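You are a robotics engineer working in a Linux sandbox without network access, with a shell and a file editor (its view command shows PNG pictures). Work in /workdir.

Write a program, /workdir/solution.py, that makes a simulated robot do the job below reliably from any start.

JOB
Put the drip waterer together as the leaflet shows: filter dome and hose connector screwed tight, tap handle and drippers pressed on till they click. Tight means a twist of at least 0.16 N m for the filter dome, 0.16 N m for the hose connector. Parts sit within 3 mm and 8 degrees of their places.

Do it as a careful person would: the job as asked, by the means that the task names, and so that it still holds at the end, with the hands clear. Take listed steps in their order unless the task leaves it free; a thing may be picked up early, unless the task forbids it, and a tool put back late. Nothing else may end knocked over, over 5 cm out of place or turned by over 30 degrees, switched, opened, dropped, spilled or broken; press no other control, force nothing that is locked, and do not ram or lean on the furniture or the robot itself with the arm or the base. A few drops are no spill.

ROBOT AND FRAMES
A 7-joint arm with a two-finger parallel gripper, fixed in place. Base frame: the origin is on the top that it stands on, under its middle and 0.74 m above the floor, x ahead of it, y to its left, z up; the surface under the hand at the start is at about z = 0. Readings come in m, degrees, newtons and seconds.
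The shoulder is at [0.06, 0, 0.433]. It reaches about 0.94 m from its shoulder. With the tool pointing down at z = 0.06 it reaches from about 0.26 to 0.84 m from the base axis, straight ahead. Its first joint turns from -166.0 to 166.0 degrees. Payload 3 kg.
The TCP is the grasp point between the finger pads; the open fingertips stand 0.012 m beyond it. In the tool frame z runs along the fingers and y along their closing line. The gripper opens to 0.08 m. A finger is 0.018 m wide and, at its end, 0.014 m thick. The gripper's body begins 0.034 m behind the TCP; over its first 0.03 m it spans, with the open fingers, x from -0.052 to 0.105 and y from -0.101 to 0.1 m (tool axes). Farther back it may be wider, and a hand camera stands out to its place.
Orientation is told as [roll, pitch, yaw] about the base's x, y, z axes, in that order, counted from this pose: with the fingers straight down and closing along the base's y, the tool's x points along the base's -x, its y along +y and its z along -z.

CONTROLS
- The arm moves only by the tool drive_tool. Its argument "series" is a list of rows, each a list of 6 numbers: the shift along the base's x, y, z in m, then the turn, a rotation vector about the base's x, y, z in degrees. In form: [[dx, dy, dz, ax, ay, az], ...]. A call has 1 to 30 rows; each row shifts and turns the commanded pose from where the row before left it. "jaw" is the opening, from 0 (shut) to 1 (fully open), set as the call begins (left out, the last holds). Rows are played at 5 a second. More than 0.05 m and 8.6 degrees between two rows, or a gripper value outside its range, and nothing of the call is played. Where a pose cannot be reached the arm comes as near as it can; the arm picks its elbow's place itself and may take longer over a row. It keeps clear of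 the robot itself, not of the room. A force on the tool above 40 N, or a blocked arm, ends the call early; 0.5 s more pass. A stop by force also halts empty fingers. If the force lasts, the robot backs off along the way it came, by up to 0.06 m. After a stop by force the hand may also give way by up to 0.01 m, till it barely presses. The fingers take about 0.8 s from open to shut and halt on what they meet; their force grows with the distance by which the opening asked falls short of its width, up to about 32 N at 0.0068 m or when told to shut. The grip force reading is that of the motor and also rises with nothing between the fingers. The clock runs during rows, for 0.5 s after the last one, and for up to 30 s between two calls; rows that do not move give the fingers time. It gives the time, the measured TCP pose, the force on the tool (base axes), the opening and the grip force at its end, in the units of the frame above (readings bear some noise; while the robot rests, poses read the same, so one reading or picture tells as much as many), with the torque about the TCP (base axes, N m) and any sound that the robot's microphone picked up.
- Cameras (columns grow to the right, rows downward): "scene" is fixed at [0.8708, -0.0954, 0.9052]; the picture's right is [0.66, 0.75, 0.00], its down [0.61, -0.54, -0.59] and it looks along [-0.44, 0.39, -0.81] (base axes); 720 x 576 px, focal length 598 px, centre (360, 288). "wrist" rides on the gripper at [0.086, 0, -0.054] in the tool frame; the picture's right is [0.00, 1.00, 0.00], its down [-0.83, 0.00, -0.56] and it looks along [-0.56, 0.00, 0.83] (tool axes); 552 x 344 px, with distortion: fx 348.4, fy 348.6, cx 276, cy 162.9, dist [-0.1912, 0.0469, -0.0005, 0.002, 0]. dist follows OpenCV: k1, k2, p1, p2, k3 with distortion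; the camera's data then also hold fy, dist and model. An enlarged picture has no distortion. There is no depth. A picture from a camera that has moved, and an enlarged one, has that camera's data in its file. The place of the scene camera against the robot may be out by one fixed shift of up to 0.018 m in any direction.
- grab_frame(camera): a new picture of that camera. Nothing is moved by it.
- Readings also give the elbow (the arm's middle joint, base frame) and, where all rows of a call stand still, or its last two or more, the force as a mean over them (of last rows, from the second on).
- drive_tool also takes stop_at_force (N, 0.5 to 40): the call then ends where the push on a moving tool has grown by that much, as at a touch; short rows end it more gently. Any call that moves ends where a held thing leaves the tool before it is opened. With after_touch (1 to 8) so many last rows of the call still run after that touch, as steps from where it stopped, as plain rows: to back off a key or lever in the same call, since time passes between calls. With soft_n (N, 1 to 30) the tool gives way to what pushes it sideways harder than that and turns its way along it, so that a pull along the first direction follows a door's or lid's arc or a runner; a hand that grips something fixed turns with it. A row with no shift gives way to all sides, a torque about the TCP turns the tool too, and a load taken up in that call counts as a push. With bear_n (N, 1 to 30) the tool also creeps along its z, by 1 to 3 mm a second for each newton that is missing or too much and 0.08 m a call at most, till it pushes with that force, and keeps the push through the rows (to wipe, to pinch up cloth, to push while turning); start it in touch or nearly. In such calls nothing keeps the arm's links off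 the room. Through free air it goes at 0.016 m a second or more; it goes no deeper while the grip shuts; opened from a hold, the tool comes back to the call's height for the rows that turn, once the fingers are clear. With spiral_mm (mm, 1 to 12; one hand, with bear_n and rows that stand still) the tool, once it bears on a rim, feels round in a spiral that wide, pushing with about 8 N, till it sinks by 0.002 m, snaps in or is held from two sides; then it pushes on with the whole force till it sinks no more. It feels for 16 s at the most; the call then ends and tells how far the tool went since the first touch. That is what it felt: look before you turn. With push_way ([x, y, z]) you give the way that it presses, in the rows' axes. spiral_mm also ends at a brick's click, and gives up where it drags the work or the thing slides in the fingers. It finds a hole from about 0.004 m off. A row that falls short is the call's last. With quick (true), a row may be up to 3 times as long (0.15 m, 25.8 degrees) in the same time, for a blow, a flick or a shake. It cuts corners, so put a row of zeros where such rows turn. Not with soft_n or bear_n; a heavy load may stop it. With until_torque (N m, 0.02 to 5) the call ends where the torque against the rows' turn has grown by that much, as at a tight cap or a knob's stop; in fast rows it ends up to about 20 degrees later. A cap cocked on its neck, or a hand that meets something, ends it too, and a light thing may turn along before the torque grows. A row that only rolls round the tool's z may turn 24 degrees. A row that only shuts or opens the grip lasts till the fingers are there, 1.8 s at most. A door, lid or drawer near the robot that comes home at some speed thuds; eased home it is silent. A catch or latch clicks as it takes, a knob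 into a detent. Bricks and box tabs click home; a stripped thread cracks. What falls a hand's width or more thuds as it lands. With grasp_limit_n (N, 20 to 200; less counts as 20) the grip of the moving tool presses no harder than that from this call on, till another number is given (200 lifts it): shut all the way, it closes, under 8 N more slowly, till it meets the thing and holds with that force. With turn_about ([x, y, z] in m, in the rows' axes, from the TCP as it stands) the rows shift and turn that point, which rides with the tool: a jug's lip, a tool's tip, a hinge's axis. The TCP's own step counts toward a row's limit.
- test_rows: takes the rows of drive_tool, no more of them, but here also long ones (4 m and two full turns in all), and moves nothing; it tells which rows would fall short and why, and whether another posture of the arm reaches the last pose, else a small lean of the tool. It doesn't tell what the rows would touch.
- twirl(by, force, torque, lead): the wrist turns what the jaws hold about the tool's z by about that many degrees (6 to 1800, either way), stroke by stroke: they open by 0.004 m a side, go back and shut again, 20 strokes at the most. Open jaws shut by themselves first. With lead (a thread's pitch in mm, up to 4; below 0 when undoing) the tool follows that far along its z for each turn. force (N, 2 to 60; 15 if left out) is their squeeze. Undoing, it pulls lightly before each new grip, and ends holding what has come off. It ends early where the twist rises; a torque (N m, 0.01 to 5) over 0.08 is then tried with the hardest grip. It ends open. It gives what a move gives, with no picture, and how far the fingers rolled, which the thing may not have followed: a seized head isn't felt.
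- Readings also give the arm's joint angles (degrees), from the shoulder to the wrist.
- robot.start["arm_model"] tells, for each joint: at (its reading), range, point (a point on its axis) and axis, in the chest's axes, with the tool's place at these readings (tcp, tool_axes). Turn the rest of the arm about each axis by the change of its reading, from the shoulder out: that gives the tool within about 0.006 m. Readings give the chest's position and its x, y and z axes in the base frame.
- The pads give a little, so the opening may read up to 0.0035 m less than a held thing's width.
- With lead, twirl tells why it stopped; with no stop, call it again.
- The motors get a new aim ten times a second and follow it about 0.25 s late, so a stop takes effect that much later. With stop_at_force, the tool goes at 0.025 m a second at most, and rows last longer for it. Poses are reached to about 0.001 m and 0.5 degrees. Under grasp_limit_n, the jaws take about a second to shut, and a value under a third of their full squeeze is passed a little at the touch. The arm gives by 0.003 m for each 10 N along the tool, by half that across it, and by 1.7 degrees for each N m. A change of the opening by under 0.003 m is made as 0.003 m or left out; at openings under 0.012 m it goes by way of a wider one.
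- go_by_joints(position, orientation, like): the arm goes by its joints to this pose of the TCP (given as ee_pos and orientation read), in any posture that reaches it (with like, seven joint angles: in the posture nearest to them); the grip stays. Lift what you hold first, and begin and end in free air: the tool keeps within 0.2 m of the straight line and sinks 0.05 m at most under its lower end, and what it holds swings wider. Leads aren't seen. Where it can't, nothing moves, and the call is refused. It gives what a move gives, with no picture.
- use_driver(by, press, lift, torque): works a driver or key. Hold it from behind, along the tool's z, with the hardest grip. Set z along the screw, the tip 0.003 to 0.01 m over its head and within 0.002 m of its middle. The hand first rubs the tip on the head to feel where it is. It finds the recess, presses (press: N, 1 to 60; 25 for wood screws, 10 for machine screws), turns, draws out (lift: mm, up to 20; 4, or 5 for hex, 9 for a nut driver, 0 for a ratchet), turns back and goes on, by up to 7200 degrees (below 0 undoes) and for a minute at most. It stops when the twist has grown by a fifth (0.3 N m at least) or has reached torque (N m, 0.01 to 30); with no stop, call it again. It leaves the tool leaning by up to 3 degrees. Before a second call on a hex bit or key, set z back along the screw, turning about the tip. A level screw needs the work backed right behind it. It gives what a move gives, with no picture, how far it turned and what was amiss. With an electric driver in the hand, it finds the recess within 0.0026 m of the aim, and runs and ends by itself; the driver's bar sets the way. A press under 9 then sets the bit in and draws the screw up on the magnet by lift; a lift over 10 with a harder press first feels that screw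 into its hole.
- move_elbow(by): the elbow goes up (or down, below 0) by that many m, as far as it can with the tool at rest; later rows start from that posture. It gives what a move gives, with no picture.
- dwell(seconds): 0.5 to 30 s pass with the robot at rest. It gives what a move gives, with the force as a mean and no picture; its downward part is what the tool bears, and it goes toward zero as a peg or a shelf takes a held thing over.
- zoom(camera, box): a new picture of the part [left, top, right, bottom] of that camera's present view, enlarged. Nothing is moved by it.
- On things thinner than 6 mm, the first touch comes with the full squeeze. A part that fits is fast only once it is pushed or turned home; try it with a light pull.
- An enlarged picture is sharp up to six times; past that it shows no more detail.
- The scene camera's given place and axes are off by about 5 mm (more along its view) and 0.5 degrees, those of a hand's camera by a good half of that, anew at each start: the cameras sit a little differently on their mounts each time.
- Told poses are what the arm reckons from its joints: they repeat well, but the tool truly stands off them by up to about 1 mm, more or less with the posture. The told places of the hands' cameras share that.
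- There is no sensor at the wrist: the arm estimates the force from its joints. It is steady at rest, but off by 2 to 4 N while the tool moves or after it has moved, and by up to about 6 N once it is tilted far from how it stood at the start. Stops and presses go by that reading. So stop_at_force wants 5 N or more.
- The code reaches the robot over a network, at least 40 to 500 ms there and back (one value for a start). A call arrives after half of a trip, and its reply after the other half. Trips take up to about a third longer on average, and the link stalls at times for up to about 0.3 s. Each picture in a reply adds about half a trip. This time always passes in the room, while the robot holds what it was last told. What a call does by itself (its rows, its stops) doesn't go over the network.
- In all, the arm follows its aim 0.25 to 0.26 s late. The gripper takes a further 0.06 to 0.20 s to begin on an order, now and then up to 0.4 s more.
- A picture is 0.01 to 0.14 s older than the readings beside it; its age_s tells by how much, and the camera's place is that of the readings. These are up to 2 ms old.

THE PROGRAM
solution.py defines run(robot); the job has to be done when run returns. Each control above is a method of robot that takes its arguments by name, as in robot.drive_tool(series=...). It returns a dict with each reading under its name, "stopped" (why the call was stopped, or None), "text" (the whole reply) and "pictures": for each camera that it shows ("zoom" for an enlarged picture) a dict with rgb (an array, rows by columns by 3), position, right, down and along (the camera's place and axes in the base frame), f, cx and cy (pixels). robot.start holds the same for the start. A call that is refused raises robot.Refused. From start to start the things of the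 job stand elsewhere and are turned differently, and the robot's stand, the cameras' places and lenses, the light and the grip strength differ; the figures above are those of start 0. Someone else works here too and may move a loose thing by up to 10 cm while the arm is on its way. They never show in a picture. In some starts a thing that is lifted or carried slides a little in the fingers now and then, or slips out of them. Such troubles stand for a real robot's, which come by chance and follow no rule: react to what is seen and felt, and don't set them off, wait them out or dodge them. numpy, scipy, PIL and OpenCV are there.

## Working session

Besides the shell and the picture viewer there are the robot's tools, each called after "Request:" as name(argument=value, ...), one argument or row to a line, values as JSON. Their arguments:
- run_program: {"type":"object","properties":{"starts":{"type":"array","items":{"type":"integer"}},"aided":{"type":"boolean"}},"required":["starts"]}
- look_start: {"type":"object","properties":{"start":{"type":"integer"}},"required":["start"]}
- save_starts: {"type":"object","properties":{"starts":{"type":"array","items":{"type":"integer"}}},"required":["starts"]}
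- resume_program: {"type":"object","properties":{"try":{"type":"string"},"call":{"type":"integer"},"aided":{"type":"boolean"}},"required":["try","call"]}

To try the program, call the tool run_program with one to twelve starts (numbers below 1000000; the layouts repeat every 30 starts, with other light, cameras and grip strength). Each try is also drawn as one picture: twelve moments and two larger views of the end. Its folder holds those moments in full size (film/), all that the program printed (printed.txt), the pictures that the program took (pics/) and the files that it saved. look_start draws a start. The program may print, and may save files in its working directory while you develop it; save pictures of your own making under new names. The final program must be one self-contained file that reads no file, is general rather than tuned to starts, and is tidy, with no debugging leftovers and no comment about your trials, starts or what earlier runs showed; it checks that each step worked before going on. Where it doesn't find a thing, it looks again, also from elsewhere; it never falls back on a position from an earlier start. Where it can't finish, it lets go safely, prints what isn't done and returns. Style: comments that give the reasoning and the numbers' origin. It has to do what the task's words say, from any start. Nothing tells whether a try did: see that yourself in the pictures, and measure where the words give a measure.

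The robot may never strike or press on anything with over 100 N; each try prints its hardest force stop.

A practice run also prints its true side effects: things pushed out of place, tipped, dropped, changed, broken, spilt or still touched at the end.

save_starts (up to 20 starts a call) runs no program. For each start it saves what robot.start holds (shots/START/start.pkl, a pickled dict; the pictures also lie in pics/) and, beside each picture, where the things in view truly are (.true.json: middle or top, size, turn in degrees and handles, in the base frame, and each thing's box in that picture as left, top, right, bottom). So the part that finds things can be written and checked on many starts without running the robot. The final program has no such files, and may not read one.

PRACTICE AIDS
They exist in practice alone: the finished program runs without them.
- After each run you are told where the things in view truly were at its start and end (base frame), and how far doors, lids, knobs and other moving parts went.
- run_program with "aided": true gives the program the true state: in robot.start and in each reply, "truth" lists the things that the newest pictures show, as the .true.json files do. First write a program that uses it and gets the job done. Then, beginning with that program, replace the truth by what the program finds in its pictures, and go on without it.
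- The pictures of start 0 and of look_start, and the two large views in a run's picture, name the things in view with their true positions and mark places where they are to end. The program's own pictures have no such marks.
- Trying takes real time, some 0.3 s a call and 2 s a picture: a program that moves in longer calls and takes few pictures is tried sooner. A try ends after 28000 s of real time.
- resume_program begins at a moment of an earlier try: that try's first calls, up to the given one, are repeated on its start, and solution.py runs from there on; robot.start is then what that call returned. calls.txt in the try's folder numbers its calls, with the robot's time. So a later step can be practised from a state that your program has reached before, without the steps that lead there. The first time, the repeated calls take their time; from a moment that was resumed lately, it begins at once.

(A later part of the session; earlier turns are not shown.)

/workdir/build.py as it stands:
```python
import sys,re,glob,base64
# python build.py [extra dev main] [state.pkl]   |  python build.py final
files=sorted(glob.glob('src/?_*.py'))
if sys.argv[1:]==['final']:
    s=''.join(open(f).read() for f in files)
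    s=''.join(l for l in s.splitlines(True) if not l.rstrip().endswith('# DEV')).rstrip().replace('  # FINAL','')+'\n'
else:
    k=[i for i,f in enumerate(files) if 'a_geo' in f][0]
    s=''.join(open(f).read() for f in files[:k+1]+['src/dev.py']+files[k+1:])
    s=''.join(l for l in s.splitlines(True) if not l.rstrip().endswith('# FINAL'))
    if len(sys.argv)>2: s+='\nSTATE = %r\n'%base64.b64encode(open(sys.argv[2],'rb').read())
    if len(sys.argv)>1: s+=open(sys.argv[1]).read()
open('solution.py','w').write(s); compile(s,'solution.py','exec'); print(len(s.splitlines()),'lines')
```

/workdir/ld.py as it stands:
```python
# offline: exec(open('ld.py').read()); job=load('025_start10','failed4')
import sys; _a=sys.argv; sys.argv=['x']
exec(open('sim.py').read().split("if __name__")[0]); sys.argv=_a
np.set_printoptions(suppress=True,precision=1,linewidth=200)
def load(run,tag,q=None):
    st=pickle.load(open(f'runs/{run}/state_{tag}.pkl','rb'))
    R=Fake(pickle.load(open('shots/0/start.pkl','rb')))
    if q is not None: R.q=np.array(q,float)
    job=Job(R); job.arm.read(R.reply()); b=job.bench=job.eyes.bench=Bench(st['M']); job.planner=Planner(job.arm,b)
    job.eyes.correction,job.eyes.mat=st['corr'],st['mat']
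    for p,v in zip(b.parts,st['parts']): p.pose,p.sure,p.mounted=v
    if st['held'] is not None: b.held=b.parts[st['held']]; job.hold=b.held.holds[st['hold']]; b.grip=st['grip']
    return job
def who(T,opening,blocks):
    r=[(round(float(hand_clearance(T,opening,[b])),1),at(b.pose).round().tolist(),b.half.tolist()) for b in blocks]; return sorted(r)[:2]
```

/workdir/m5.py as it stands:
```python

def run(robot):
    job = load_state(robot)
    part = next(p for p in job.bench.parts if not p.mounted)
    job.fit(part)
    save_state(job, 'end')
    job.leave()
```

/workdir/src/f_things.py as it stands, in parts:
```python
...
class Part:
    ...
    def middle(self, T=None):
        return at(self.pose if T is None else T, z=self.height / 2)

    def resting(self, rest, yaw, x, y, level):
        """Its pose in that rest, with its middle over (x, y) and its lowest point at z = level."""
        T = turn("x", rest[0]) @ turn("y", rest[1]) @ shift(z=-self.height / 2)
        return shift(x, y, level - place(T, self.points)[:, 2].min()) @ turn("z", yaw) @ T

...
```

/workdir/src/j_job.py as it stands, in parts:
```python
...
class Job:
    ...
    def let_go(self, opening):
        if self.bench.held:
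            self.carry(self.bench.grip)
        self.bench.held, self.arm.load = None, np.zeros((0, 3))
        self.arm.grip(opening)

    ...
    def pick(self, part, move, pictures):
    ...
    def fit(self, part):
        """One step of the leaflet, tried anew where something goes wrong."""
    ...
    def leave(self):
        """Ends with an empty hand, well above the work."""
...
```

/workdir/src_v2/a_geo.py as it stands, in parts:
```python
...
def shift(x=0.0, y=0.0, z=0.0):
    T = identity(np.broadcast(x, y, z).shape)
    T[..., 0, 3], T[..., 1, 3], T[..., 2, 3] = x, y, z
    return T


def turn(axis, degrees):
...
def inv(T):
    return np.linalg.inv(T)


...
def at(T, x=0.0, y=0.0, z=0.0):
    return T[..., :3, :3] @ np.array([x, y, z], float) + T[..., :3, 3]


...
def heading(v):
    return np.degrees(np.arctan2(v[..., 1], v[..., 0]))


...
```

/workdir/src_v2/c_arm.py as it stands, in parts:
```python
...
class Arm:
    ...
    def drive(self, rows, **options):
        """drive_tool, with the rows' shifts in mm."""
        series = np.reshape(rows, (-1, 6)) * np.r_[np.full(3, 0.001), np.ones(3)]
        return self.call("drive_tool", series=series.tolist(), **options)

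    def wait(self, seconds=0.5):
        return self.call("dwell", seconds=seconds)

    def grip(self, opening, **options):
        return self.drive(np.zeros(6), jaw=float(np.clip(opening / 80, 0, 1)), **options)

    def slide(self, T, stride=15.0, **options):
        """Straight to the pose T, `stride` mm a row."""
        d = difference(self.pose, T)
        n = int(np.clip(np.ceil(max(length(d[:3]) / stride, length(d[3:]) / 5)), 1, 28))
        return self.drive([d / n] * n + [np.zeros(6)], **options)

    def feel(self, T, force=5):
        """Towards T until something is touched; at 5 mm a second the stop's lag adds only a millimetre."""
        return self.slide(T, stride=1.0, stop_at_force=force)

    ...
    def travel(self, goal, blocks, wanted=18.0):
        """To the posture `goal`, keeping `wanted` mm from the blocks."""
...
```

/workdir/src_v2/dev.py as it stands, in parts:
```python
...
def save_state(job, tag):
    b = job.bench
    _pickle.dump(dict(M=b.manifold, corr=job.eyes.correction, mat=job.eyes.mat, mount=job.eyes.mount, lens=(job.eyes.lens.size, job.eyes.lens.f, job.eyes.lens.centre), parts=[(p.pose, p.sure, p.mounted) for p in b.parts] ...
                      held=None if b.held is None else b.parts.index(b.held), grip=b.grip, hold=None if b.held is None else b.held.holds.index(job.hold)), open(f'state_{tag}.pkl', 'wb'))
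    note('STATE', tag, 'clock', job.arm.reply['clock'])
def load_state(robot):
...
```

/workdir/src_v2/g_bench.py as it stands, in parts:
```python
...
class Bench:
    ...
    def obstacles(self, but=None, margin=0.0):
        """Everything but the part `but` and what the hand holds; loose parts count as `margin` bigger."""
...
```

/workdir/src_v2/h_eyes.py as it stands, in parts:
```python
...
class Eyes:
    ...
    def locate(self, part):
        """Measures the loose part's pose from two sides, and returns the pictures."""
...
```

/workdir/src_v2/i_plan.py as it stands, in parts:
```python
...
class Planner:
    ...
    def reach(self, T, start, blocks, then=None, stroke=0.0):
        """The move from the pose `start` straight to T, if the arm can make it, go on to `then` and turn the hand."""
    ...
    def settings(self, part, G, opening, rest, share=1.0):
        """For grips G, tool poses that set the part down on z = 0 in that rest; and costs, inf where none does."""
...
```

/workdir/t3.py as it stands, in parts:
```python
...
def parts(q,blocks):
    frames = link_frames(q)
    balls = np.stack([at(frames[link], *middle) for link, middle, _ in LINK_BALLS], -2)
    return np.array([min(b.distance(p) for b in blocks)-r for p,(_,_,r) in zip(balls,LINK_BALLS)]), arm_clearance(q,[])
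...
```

```bash
cd /workdir && grep -v "^   [.g]" runs/047_start141/log.txt | cut -c1-150 | head -40
cat > m9.py <<'EOF'

def run(robot):
    job = load_state(robot); B = job.bench; p = B.parts[1]; arm = job.arm; M = B.manifold; pl = job.planner
    pics = job.eyes.locate(p); mv = pl.pick(p, p.pose, (90, 0), 0, False); job.pick(p, mv, pics)
    (pose,), _ = pl.settings(p, B.grip[None], job.hold.opening, (90, 0))
    pp = pose @ inv(B.grip); best = None
    for flip in (0, 180):
        T = shift(*at(M, WX, 235, 0)) @ turn('z', heading(M[:2, 0]) - heading(pp[:2, 2]) + flip) @ shift(*-p.middle(pp)[:2]) @ pose
        m = pl.reach(T, shift(z=25) @ T, B.obstacles())
        if m and (best is None or m.cost < best.cost): best = m
    arm.travel(best.start, B.obstacles()); arm.feel(shift(z=-1) @ best.tool)
    job.let_go(40); arm.wait(); arm.grip(80)
    y = M[:3, 1]
    arm.slide(shift(*y * 24) @ shift(z=1.5) @ arm.pose, stride=5)
    arm.drive([np.r_[y * 20, 0, 0, 0], np.r_[y * 15 + [0, 0, 20], 0, 0, 0], [0, 0, 45, 0, 0, 0]])
    arm.wait(8)
    c = at(M, WX, 372, 0); p.pose = p.resting((90, 0), heading(M[:2, 0]) + 90, c[0], c[1], 0.)
    save_state(job, 'rolled')
    job.fit(p)
    job.leave()
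WX = -360
EOF
python build.py m9.py runs/046_start200/state_done1.pkl
```

```text
route room [-7.05, 52.0]
located filter dome [278.68, 770.99, 28.93] tilt 108.17 heading 113.05
take filter dome x (95, 0) 7.83 0.35
recheck [0.77, 0.83, 0.94] [0.09, 0.09, -0.35, 0.79, 0.4, 0.16]
pick error [0.25, -0.33, 0.13, 0.21, 0.12, -0.3]
in hand filter dome 1.0 [-1.11, -0.54, 1.18, -0.0, 0.0, -0.0]
in hand filter dome 0.93 [-0.16, 0.49, 13.11, 0.0, 7.0, 0.0]
put 7.42 101.99
located filter dome [213.2, 641.53, 31.63] tilt 94.08 heading -125.93
take filter dome x (0, 0) 30.08 1.82
recheck [0.79, 0.74, 0.86] [0.94, 0.08, 1.06, 0.35, -0.2, -0.63]
pick error [-0.04, 0.51, 0.15, 0.3, -0.02, -0.25]
in hand filter dome 1.0 [-1.33, 0.57, 0.6, -0.0, -0.01, 0.0]
in hand filter dome 1.0 [1.76, -1.18, -0.75, -0.0, -0.0, 0.0]
put 7.64 6.28
located filter dome [226.99, 633.99, 37.6] tilt 0.13 heading -98.39
take filter dome x None 0.13 0.44
recheck [0.85, 0.9, 0.89] [0.25, -0.29, -0.0, 0.04, -0.02, -0.0]
pick error [-0.19, -0.21, -1.0, 0.15, -0.23, -0.2]
in hand filter dome 0.94 [-0.36, -0.17, -0.07, -0.0, -0.0, -0.0]
in hand filter dome 0.86 [0.7, -0.62, 0.19, 0.0, 0.0, 0.0]
seat [-0.14, 0.24, 0.09] 0.89 82
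STATE hover2 clock 327.9
touch 7.74
bear 7.64
stroke 357.1 True 0.01
stroke 519.2 True 0.02
stroke 555.2 True 0.0
stroke 1126.8 True 0.45
stroke 1128.9 True 0.46
seated? filter dome [-0.34, 0.03, 0.96, -2.02, 0.57, 0.18] 0.91 188
STATE end clock 517.8
2128 lines
```

Request:
resume_program(
  try="runs/046_start200",
  call=83,
)

```text
start 200: the program ran to its end; ended at 382 s after 166 calls; force stops 0; side effects: none; picture: runs/048_start200/film.png
truly, at the start (base frame, m): sealing ring middle [0.09, 0.37, 0.021], turned 0.0 degrees; filter cartridge middle [0.098, 0.439, 0.032], turned 102.0 degrees; filter dome middle [0.019, 0.342, 0.038], turned -76.0 degrees; hose connector middle [0.323, 0.062, 0.013], turned -68.0 degrees; tap handle middle [0.49, 0.199, 0.016], turned 2.0 degrees; red dripper middle [0.666, 0.401, 0.018], turned -73.0 degrees; black dripper middle [0.724, 0.276, 0.018], turned 113.0 degrees; green dripper middle [0.728, 0.361, 0.018], turned 159.0 degrees; white dripper middle [0.664, 0.297, 0.018], turned 134.0 degrees; drip manifold middle [0.34, 0.31, 0.039], turned 0.0 degrees; waterer leaflet middle [0.34, 0.585, 0.134], turned 0.0 degrees; watering board middle [0.34, 0.315, 0.009], turned 0.0 degrees
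truly, at the end (base frame, m): sealing ring middle [0.32, 0.31, 0.057], turned -91.0 degrees; filter cartridge middle [0.32, 0.31, 0.078], turned 152.0 degrees; filter dome middle [0.019, 0.342, 0.038], turned -76.0 degrees; hose connector middle [0.323, 0.062, 0.013], turned -68.0 degrees; tap handle middle [0.49, 0.199, 0.016], turned 2.0 degrees; red dripper middle [0.662, 0.4, 0.018], turned -171.0 degrees; black dripper middle [0.721, 0.274, 0.018], turned -148.0 degrees; green dripper middle [0.727, 0.358, 0.018], turned -100.0 degrees; white dripper middle [0.662, 0.294, 0.018], turned -127.0 degrees; drip manifold middle [0.34, 0.31, 0.039], turned 0.0 degrees; watering board middle [0.34, 0.315, 0.009], turned 0.0 degrees; waterer leaflet middle [0.34, 0.585, 0.134], turned 0.0 degrees
```

```bash
cd /workdir && grep -v "^   [.g]" runs/048_start200/log.txt | cut -c1-150 | head -50; grep -n " 247.7" runs/046_start141/calls.txt | cut -c1-120; python build.py m5.py runs/046_start141/state_done2.pkl
```

```text
located filter cartridge [97.98, 440.31, 31.87] tilt 0.07 heading -109.72
recheck [0.94, 0.93, 0.88] [-0.36, -0.55, 0.35, 0.0, 0.01, 0.0]
pick error [-0.07, -0.8, -0.61, 0.07, -0.06, 0.08]
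in hand filter cartridge 0.95 [-1.53, 0.27, -0.39, 0.16, -2.23, -0.09]
STATE rolled clock 185.2
route room [-21.77, 33.06]
   moved: filter cartridge [-20.11, 682.85, 12.0] [-2.98, 589.1, 12.0] 0.85
located filter cartridge [-2.77, 588.73, 12.17] tilt 90.29 heading -14.48
take filter cartridge z (90, 0) 12.0 1.87
recheck [0.9, 0.81, 0.84] [-0.27, -0.23, -0.12, -0.03, -0.11, -0.02]
pick error [0.32, 0.09, 0.0, 0.06, -0.3, -0.04]
in hand filter cartridge 0.77 [-1.69, -1.11, 1.05, 0.0, 0.0, -0.0]
in hand filter cartridge 0.72 [0.74, 0.46, -0.1, 0.01, -0.0, -0.01]
put 7.15 89.99
located filter cartridge [9.15, 428.52, 20.21] tilt 89.55 heading -30.3
take filter cartridge x (0, 0) 50.45 2.64
recheck [0.91, 0.91, 0.76] [0.3, -0.95, 0.03, 0.05, 0.08, 0.12]
pick error [0.06, -0.84, -0.2, -0.09, 0.04, 0.07]
in hand filter cartridge 0.85 [2.24, -0.11, -2.12, -0.0, -0.0, 0.0]
in hand filter cartridge 0.74 [-2.13, 0.43, 1.91, -0.0, -0.0, 0.0]
   moved: tap handle [490.69, 202.41, 15.62] [184.9, -145.92, 14.0] 0.88
put 8.2 3.65
located filter cartridge [9.97, 428.01, 31.97] tilt 0.05 heading -119.12
take filter cartridge x None 0.05 0.37
recheck [0.97, 0.93, 0.97] [0.14, -0.03, 0.02, 0.06, 0.02, 0.0]
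pick error [0.44, 0.42, -0.32, 0.25, -0.09, 0.1]
in hand filter cartridge 0.9 [-0.69, -0.52, 0.11, 0.0, -0.08, 0.0]
in hand filter cartridge 0.68 [-1.38, -0.11, -0.09, 0.0, -0.01, -0.0]
seat [0.15, 0.19, -0.01] 0.92 73
STATE hover1 clock 339.8
touch 8.04
bear 7.54
push 11 3.84 
push 16 -1.16 
press 15 -0.32 [-1.8, -1.7, 14.1] 
seated? filter cartridge [-0.12, 0.02, -1.07, 0.28, 0.01, -0.55] 0.94 73
194:194 247.7 s drive_tool
2114 lines
```

Request:
resume_program(
  try="runs/046_start141",
  call=194,
)

```text
start 141: the program ran to its end; ended at 552 s after 204 calls; force stops 0; side effects: none; picture: runs/049_start141/film.png
truly, at the start (base frame, m): sealing ring middle [0.37, 0.61, 0.021], turned -90.0 degrees; filter cartridge middle [0.315, 0.63, 0.032], turned 162.0 degrees; filter dome middle [0.288, 0.775, 0.035], turned -180.0 degrees; hose connector middle [0.143, 0.606, 0.016], turned 11.0 degrees; tap handle middle [0.16, 0.481, 0.016], turned -118.0 degrees; red dripper middle [0.46, 0.167, 0.018], turned -151.0 degrees; black dripper middle [0.4, 0.103, 0.018], turned 169.0 degrees; green dripper middle [0.31, -0.025, 0.018], turned 156.0 degrees; white dripper middle [0.368, 0.05, 0.018], turned 157.0 degrees; drip manifold middle [0.31, 0.36, 0.039], turned -90.0 degrees; waterer leaflet middle [0.585, 0.36, 0.134], turned -90.0 degrees; watering board middle [0.315, 0.36, 0.009], turned -90.0 degrees
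truly, at the end (base frame, m): sealing ring middle [0.311, 0.381, 0.056], turned -13.0 degrees; filter dome middle [0.31, 0.381, 0.088], turned -70.0 degrees; hose connector middle [0.142, 0.612, 0.016], turned 102.0 degrees; tap handle middle [0.16, 0.481, 0.016], turned -117.0 degrees; red dripper middle [0.456, 0.169, 0.018], turned 151.0 degrees; black dripper middle [0.399, 0.107, 0.018], turned 111.0 degrees; green dripper middle [0.311, -0.021, 0.018], turned 91.0 degrees; white dripper middle [0.368, 0.054, 0.018], turned 94.0 degrees; drip manifold middle [0.31, 0.361, 0.039], turned -90.0 degrees; watering board middle [0.315, 0.361, 0.009], turned -90.0 degrees; waterer leaflet middle [0.585, 0.36, 0.134], turned -90.0 degrees
```

```bash
cd /workdir && grep -v "^   [.g]" runs/049_start141/log.txt | cut -c1-150 | head -16; sed -i 's/at(M, WX, 235, 0)/at(M, WX, 240, 0)/; s/arm.drive(\[np.r_\[y \* 20, 0, 0, 0\], np.r_\[y \* 15 + \[0, 0, 20\], 0, 0, 0\], \[0, 0, 45, 0, 0, 0\]\])/arm.drive([np.r_[y * 45 + [0, 0, 8], 0, 0, 0], [0, 0, 90, 0, 0, 0]], quick=True)/' m9.py; python build.py m9.py runs/046_start200/state_done1.pkl; grep -n quick m9.py
```

```text
   moved: filter dome [290.51, 775.87, 30.0] [270.39, 815.85, 30.0] 0.9
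   free 0.0 1.39
located filter dome [265.44, 809.87, 29.02] tilt 179.61 heading 146.83
take filter dome x (95, 0) 40.12 1.49
recheck [0.97, 0.92, 1.0] [-0.14, 0.63, 0.07, -0.17, -0.15, 0.0]
pick error [-0.2, -0.04, 0.86, 0.01, 0.0, 0.06]
in hand filter dome 0.78 [-1.5, 0.26, 1.92, -0.0, 0.02, -0.0]
in hand filter dome 0.97 [-12.33, -0.82, 12.6, -0.0, 0.0, -0.0]
put 8.14 103.81
   free 1.18 1.23
located filter dome [215.39, 633.97, 32.01] tilt 95.12 heading -159.21
take filter dome x (0, 0) 31.12 2.05
recheck [0.81, 0.86, 0.53] [-0.14, 0.59, -0.08, -0.11, 0.2, 0.35]
pick error [0.36, 0.81, -0.69, 0.24, -0.0, -0.04]
in hand filter dome 1.0 [-0.99, 0.52, -0.26, 0.0, -0.0, 0.0]
in hand filter dome 1.0 [1.43, -1.38, -0.7, 0.0, -0.0, -0.0]
2128 lines
15:    arm.drive([np.r_[y * 45 + [0, 0, 8], 0, 0, 0], [0, 0, 90, 0, 0, 0]], quick=True)
```

Request:
resume_program(
  try="runs/046_start200",
  call=83,
)

```text
start 200: the program ran to its end; ended at 465 s after 202 calls; force stops 1, the hardest at 79 N; side effects: none; picture: runs/050_start200/film.png
truly, at the start (base frame, m): sealing ring middle [0.09, 0.37, 0.021], turned 0.0 degrees; filter cartridge middle [0.098, 0.439, 0.032], turned 102.0 degrees; filter dome middle [0.019, 0.342, 0.038], turned -76.0 degrees; hose connector middle [0.323, 0.062, 0.013], turned -68.0 degrees; tap handle middle [0.49, 0.199, 0.016], turned 2.0 degrees; red dripper middle [0.666, 0.401, 0.018], turned -73.0 degrees; black dripper middle [0.724, 0.276, 0.018], turned 113.0 degrees; green dripper middle [0.728, 0.361, 0.018], turned 159.0 degrees; white dripper middle [0.664, 0.297, 0.018], turned 134.0 degrees; drip manifold middle [0.34, 0.31, 0.039], turned 0.0 degrees; waterer leaflet middle [0.34, 0.585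, 0.134], turned 0.0 degrees; watering board middle [0.34, 0.315, 0.009], turned 0.0 degrees
truly, at the end (base frame, m): sealing ring middle [0.32, 0.31, 0.057], turned -91.0 degrees; filter cartridge middle [0.321, 0.31, 0.078], turned -109.0 degrees; filter dome middle [0.019, 0.342, 0.038], turned -76.0 degrees; hose connector middle [0.323, 0.062, 0.013], turned -68.0 degrees; tap handle middle [0.49, 0.199, 0.016], turned 2.0 degrees; red dripper middle [0.662, 0.4, 0.018], turned -171.0 degrees; black dripper middle [0.721, 0.274, 0.018], turned -148.0 degrees; green dripper middle [0.727, 0.358, 0.018], turned -100.0 degrees; white dripper middle [0.662, 0.294, 0.018], turned -127.0 degrees; drip manifold middle [0.34, 0.31, 0.039], turned 0.0 degrees; watering board middle [0.34, 0.315, 0.009], turned 0.0 degrees; waterer leaflet middle [0.34, 0.585, 0.134], turned 0.0 degrees
```

```bash
cd /workdir && grep -v "^   g" runs/050_start200/log.txt | awk '/in hand/{f=1} f' | cut -c1-210 | head -75
```

```text
in hand filter cartridge 0.88 [-1.12, -0.11, 0.99, 0.04, 1.66, 0.21]
   . 154.8 go_by dq 2.3  [65.1, 447.7, 82.1] [17.5, -22.6, -96.6] F [0.4, 0.6, -0.5] T [-0.03, 0.02, 0.06] w 24.0 32.0  
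   . 156.7 go_by dq 0.5  [32.6, 455.2, 91.6] [31.6, -10.3, -115.5] F [0.3, 0.8, -1.5] T [-0.13, 0.01, -0.02] w 24.0 31.8  
   . 158.4 go_by dq 0.6  [-0.3, 464.4, 82.8] [37.4, 8.5, -129.2] F [0.1, 1.1, -1.4] T [-0.31, -0.07, -0.18] w 24.0 31.7  
   . 159.9 go_by dq 1.6  [-10.2, 494.2, 80.7] [35.7, 25.9, -139.4] F [-0.8, 1.7, -1.1] T [-0.25, -0.28, -0.01] w 24.0 31.8  
   . 161.4 go_by dq 1.6  [-22.0, 523.5, 62.0] [25.7, 42.9, -153.8] F [-0.6, 1.9, -1.0] T [-0.16, -0.06, 0.03] w 24.0 31.8  
   . 163.0 go_by dq 0.7  [-35.8, 550.8, 45.8] [0.2, 55.1, -179.7] F [-1.6, 2.6, -0.2] T [-0.23, -0.16, -0.19] w 24.0 32.1  
   . 169.4 drive [-0.1, -0.1, -26.2, 0.1, -0.2, -0.0] {'stop_at_force': 5} [-36.0, 550.5, 18.5] [-0.5, 55.5, 179.6] F [-1.2, 3.2, -0.5] T [-0.41, 0.01, -0.1] w 24.0 32.2  
   . 170.7 drive [0.0, 0.0, 0.0, 0.0, 0.0, 0.0] {'jaw': 0.5} [-36.0, 550.4, 18.5] [-0.4, 55.5, 179.6] F [-1.2, 3.1, -0.3] T [-0.42, 0.01, -0.1] w 40.0 0.0  
   . 172.0 dwell  {'seconds': 0.5} [-36.0, 550.4, 18.5] [-0.4, 55.5, 179.6] F [-1.1, 3.0, -0.3] T [-0.42, 0.01, -0.1] w 40.0 0.0  
   . 173.4 drive [0.0, 0.0, 0.0, 0.0, 0.0, 0.0] {'jaw': 1.0} [-36.0, 550.4, 18.5] [-0.4, 55.5, 179.6] F [-1.2, 3.1, -0.4] T [-0.42, 0.01, -0.11] w 79.9 0.0  
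   . 175.5 drive [-0.0, 24.0, 1.5, 0.0, 0.0, 0.0]  [-36.4, 574.6, 20.4] [-0.4, 55.5, 179.6] F [-1.8, 1.6, -1.5] T [-0.15, -0.27, -0.02] w 79.9 0.0  
   . 176.8 drive [-0.1, 45.0, 98.0, 0.0, 0.0, 0.0] {'quick': True} [-35.6, 599.9, 25.1] [-0.5, 55.5, 179.6] F [0.3, 2.8, -2.1] T [-0.2, -0.25, -0.37] w 79.9 0.2 stopped in row 2: the force on the tool passed it
   . 185.6 dwell  {'seconds': 8} [-36.1, 599.7, 25.1] [-0.4, 55.5, 179.6] F [-0.1, 3.7, -2.0] T [-0.19, -0.26, -0.37] w 79.9 0.1  
STATE rolled clock 185.6
route room [-20.3, 33.06]
   . 187.9 go_by dq 1.6  [-69.5, 502.2, 78.9] [6.3, 45.9, 179.2] F [0.3, 1.7, -0.2] T [-0.24, 0.06, -0.15] w 79.9 0.1  
   . 189.6 go_by dq 2.1  [-75.2, 380.1, 130.2] [10.9, 40.4, 176.8] F [0.5, 1.8, -0.9] T [-0.16, 0.01, 0.09] w 79.9 0.0  
   . 191.4 go_by dq 1.8  [-98.0, 472.3, 89.8] [-2.0, 11.1, 131.7] F [-0.1, -0.2, -1.0] T [0.02, 0.0, 0.01] w 79.9 0.0  
   . 193.2 go_by dq 0.3  [-19.3, 602.6, 117.6] [0.2, -20.9, 90.1] F [-1.5, 0.3, -0.2] T [-0.16, -0.03, -0.13] w 79.9 0.1  
   . 194.3 drive [0.0, 0.0, 0.0, 0.0, 0.0, 0.0] {'jaw': 1.0} [-19.4, 602.6, 117.6] [0.1, -21.0, 90.2] F [-1.4, 0.7, 0.2] T [-0.22, -0.01, -0.12] w 79.9 0.1  
   moved: filter cartridge [-20.11, 682.85, 12.0] [33.82, 681.86, 12.0] 0.75
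   . 196.3 go_by dq 1.7  [-35.1, 596.5, 119.0] [-0.7, -20.3, 94.3] F [-1.6, 0.2, 0.4] T [-0.16, -0.12, -0.12] w 79.9 0.1  
   . 197.8 go_by dq 1.0  [46.1, 525.1, 165.6] [-1.6, -9.9, 90.0] F [-1.3, 0.4, 0.1] T [-0.33, 0.01, -0.07] w 79.9 0.1  
   . 199.1 go_by dq 0.4  [34.4, 564.5, 186.9] [0.0, -10.8, 90.2] F [-0.6, -0.3, -1.1] T [-0.1, 0.12, -0.01] w 79.9 0.1  
   . 200.1 drive [0.0, 0.0, 0.0, 0.0, 0.0, 0.0] {'jaw': 1.0} [34.6, 564.2, 186.7] [0.0, -10.8, 90.2] F [-0.6, -0.3, -0.9] T [-0.11, 0.12, -0.01] w 79.9 0.1  
   moved: filter cartridge [33.82, 681.86, 12.0] [24.18, 651.42, 24.0] 0.79
   . 202.6 go_by dq 1.1  [-30.6, 556.5, 136.9] [-13.6, 0.1, 94.9] F [0.5, 0.4, -0.9] T [-0.07, 0.09, 0.03] w 79.9 0.2  
   . 204.4 go_by dq 0.4  [-43.4, 591.0, 120.6] [-36.0, -9.0, 96.3] F [-0.1, 2.1, -1.8] T [-0.21, 0.07, -0.22] w 79.9 0.0  
   . 205.4 drive [0.0, 0.0, 0.0, 0.0, 0.0, 0.0] {'jaw': 1.0} [-43.4, 590.7, 120.5] [-35.9, -8.9, 96.3] F [-0.3, 1.6, -1.9] T [-0.16, 0.06, -0.18] w 79.9 0.0  
   . 209.2 go_by dq 1.0  [37.7, 577.3, 181.6] [-43.2, -9.2, 108.2] F [-0.6, 2.9, -1.5] T [-0.35, -0.1, -0.2] w 79.9 0.1  
   . 211.2 go_by dq 2.0  [59.4, 492.7, 132.6] [-18.8, -13.1, 139.3] F [0.5, 0.4, -0.1] T [-0.19, 0.22, -0.09] w 79.9 0.1  
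   . 212.6 go_by dq 2.6  [38.4, 566.3, 128.3] [-37.7, -7.5, 155.0] F [-1.2, 0.2, -0.1] T [-0.15, -0.04, -0.22] w 79.9 0.1  
   . 214.5 go_by dq 2.2  [43.1, 561.8, 119.9] [-36.1, -9.0, 156.6] F [-0.8, -0.3, 0.9] T [-0.3, 0.13, -0.06] w 79.9 0.1  
   . 215.5 drive [0.0, 0.0, 0.0, 0.0, 0.0, 0.0] {'jaw': 1.0} [43.2, 561.9, 120.0] [-36.1, -9.0, 156.5] F [-1.7, 1.0, 0.9] T [-0.39, 0.06, -0.15] w 79.9 0.1  
   moved: filter cartridge [24.18, 651.42, 24.0] [33.63, 681.0, 12.0] 0.68
   . 218.6 go_by dq 0.9  [20.8, 562.3, 157.3] [-18.8, -10.8, 123.5] F [0.2, 2.6, -0.2] T [-0.33, 0.17, -0.18] w 79.9 0.0  
   . 221.0 go_by dq 0.9  [18.2, 576.0, 204.1] [0.2, -12.8, 90.4] F [-0.5, -0.1, -0.2] T [0.01, 0.04, -0.08] w 79.9 0.1  
   . 222.1 go_by dq 1.9  [34.0, 563.9, 186.8] [0.0, -11.0, 90.1] F [-0.3, 0.2, -0.1] T [-0.02, 0.06, -0.07] w 79.9 0.1  
   . 223.1 drive [0.0, 0.0, 0.0, 0.0, 0.0, 0.0] {'jaw': 1.0} [34.1, 563.9, 186.4] [0.0, -10.9, 90.0] F [0.0, 0.1, 0.5] T [-0.04, 0.08, -0.04] w 79.9 0.0  
   . 225.8 go_by dq 0.2  [34.7, 563.0, 336.3] [0.0, -11.0, 90.0] F [1.4, -0.4, 0.6] T [-0.13, 0.32, 0.01] w 79.9 0.0  
   . 228.2 go_by dq 4.5  [-4.2, 576.0, 323.4] [-20.4, 27.6, -167.2] F [-0.9, 0.6, -0.2] T [-0.03, 0.04, 0.04] w 79.9 0.0  
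   . 230.5 go_by dq 4.8  [-73.1, 573.7, 307.0] [50.7, 23.4, -34.1] F [-1.4, 0.7, 0.0] T [-0.19, 0.12, -0.33] w 79.9 0.1  
   . 232.2 go_by dq 2.9  [-72.8, 573.6, 157.7] [50.6, 23.4, -34.1] F [-1.6, 0.9, 0.7] T [-0.26, 0.07, -0.09] w 79.9 0.0  
   . 233.2 drive [0.0, 0.0, 0.0, 0.0, 0.0, 0.0] {'jaw': 1.0} [-72.6, 573.5, 157.8] [50.5, 23.4, -34.2] F [-1.6, 1.0, 0.9] T [-0.27, 0.07, -0.09] w 79.9 0.1  
   free 1.18 1.27
located filter cartridge [33.67, 680.9, 11.84] tilt 90.22 heading -22.61
take filter cartridge z (90, 0) 36.0 7.04
   . 265.7 drive [0.0, 0.0, 0.0, 0.0, 0.0, 0.0] {'jaw': 0.725} [-72.6, 573.5, 157.7] [50.5, 23.4, -34.2] F [-1.6, 1.0, 0.7] T [-0.26, 0.04, -0.09] w 57.8 0.0  
   . 268.7 go_by dq 2.2  [-19.1, 499.0, 137.9] [0.3, 27.1, -134.9] F [0.1, 1.9, 0.3] T [-0.38, 0.14, -0.1] w 57.8 0.0  
   . 271.0 go_by dq 0.6  [29.8, 499.5, 162.3] [-11.5, -4.5, 135.9] F [-0.2, 0.7, -0.4] T [-0.36, 0.17, -0.04] w 57.8 0.0  
   . 272.6 go_by dq 1.3  [-7.0, 605.6, 108.7] [-7.7, -21.5, 105.5] F [-0.2, 0.3, -0.6] T [-0.1, -0.02, 0.07] w 57.8 0.1  
   . 274.2 go_by dq 1.8  [27.4, 645.1, 54.0] [0.0, -36.0, 79.2] F [-0.7, 0.3, -0.3] T [-0.23, -0.03, 0.06] w 57.8 0.0  
   . 275.6 dwell  {'seconds': 0.5} [27.4, 644.9, 53.8] [-0.1, -36.0, 79.3] F [-0.7, 0.3, -0.1] T [-0.25, -0.02, 0.07] w 57.8 0.1  
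recheck [0.92, 0.68, 0.82] [-0.09, 1.59, -0.51, -0.42, -0.97, -1.02]
   . 278.4 drive [2.3, 20.1, -26.3, -0.4, -0.7, -0.9]  [29.7, 665.1, 27.0] [-0.6, -35.7, 79.0] F [-1.9, 2.5, 0.1] T [-0.47, -0.14, -0.11] w 57.8 0.1  
   . 281.1 drive [1.0, 4.5, -6.0, 0.0, -0.3, -0.3] {'stop_at_force': 7} [30.5, 670.0, 21.6] [-0.6, -35.7, 78.6] F [-0.1, 2.0, -0.6] T [-0.29, -0.09, 0.12] w 57.8 0.2  
pick error [-0.66, 0.26, -0.24, -0.2, 0.08, 0.29]
   . 283.1 drive [0.0, 0.0, 0.0, 0.0, 0.0, 0.0] {'jaw': 0.0, 'grasp_limit_n': 200} [30.3, 670.0, 21.6] [-0.9, -36.0, 78.8] F [-1.9, 1.6, -0.2] T [-0.27, -0.22, -0.02] w 48.9 32.4  
   . 284.5 drive [0.0, 0.0, 20.0, 0.0, 0.0, 0.0]  [30.6, 669.4, 41.6] [-0.9, -36.0, 78.8] F [-0.9, 0.6, -1.4] T [-0.04, -0.09, -0.27] w 48.9 31.4  
   . 285.8 dwell  {'seconds': 0.5} [30.6, 669.4, 41.4] [-0.9, -36.0, 78.8] F [-1.0, 0.5, -1.5] T [-0.03, -0.09, -0.27] w 48.9 32.0  
in hand filter cartridge 0.63 [-1.43, 0.7, 0.77, -0.0, -0.0, 0.0]
route room [-7.05, 24.23]
   . 292.9 go_by dq 5.3  [10.0, 658.1, 52.3] [-5.4, -32.2, 88.7] F [-0.6, 1.0, -0.7] T [-0.14, 0.03, -0.17] w 48.9 31.4  
   . 294.2 go_by dq 10.2  [-11.0, 641.8, 69.6] [-8.0, -27.8, 98.2] F [-0.7, 0.9, 0.1] T [-0.19, 0.14, -0.05] w 48.9 32.0  
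   . 295.7 go_by dq 14.6  [-8.2, 609.8, 74.0] [-12.1, -22.3, 108.8] F [-0.6, 1.6, 0.4] T [-0.32, 0.07, 0.05] w 48.9 31.8  
   . 297.2 go_by dq 19.0  [-3.9, 575.0, 76.0] [-14.1, -16.7, 118.0] F [-0.5, 2.1, -0.9] T [-0.28, 0.14, -0.21] w 48.9 31.6  
   . 298.8 go_by dq 2.3  [-0.6, 537.1, 78.3] [-14.7, -11.5, 127.1] F [-0.4, 1.6, 0.0] T [-0.34, 0.02, -0.06] w 48.9 31.9  
   . 300.1 go_by dq 6.5  [2.2, 496.3, 78.1] [-13.5, -6.2, 135.9] F [-0.1, 1.9, 0.2] T [-0.32, 0.03, -0.2] w 48.9 31.8  
   . 301.3 go_by dq 11.5  [5.3, 453.2, 78.3] [-11.1, -2.1, 145.4] F [0.4, 0.2, -0.8] T [-0.11, 0.03, 0.04] w 48.9 31.8  
   . 302.6 go_by dq 2.8  [6.5, 431.2, 88.7] [-9.6, -0.3, 150.2] F [-0.5, 2.5, -0.2] T [-0.17, 0.12, -0.1] w 48.9 30.9  
   . 303.8 go_by dq 5.3  [8.4, 407.1, 98.5] [-7.9, 1.1, 154.9] F [-1.1, 1.7, -0.9] T [-0.14, 0.09, -0.09] w 48.9 31.6  
   . 304.9 go_by dq 7.2  [9.3, 384.5, 118.1] [-5.9, 2.7, 160.0] F [-0.8, 1.2, -1.5] T [-0.12, -0.17, 0.0] w 48.9 32.2  
   . 306.2 go_by dq 3.7  [10.1, 358.6, 133.9] [-3.5, 3.3, 165.1] F [0.0, 1.9, -0.9] T [-0.37, -0.03, -0.08] w 48.9 31.8  
   . 307.3 go_by dq 6.8  [10.9, 333.8, 127.1] [-1.2, 3.6, 170.4] F [-0.7, 2.0, -0.4] T [-0.23, -0.15, -0.03] w 48.9 32.0  
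```

```bash
cd /workdir; python build.py; OMP_NUM_THREADS=1 timeout 570 python mc.py 1000 1150
```

```text
2105 lines
1018 green dripper hit=True at [400. 113.  18.] hd 110 r887 base [840. 423.] 14s
1034 green dripper hit=True at [414.  54.  10.] hd -146 r874 base [854. 364.] 12s
1045 white dripper hit=True at [338. 170.  18.] hd 177 r864 base [778. 480.] 13s
1075 green dripper hit=True at [372. 170.  18.] hd 168 r892 base [812. 480.] 13s
1078 green dripper hit=False at [380.  87.  18.] hd -163 r858 base [820. 397.] 12s
1147 hose connector hit=False at [-112. -145.   21.] hd 24 r108 base [165. -28.] 21s
144 of 150 hits 49
```

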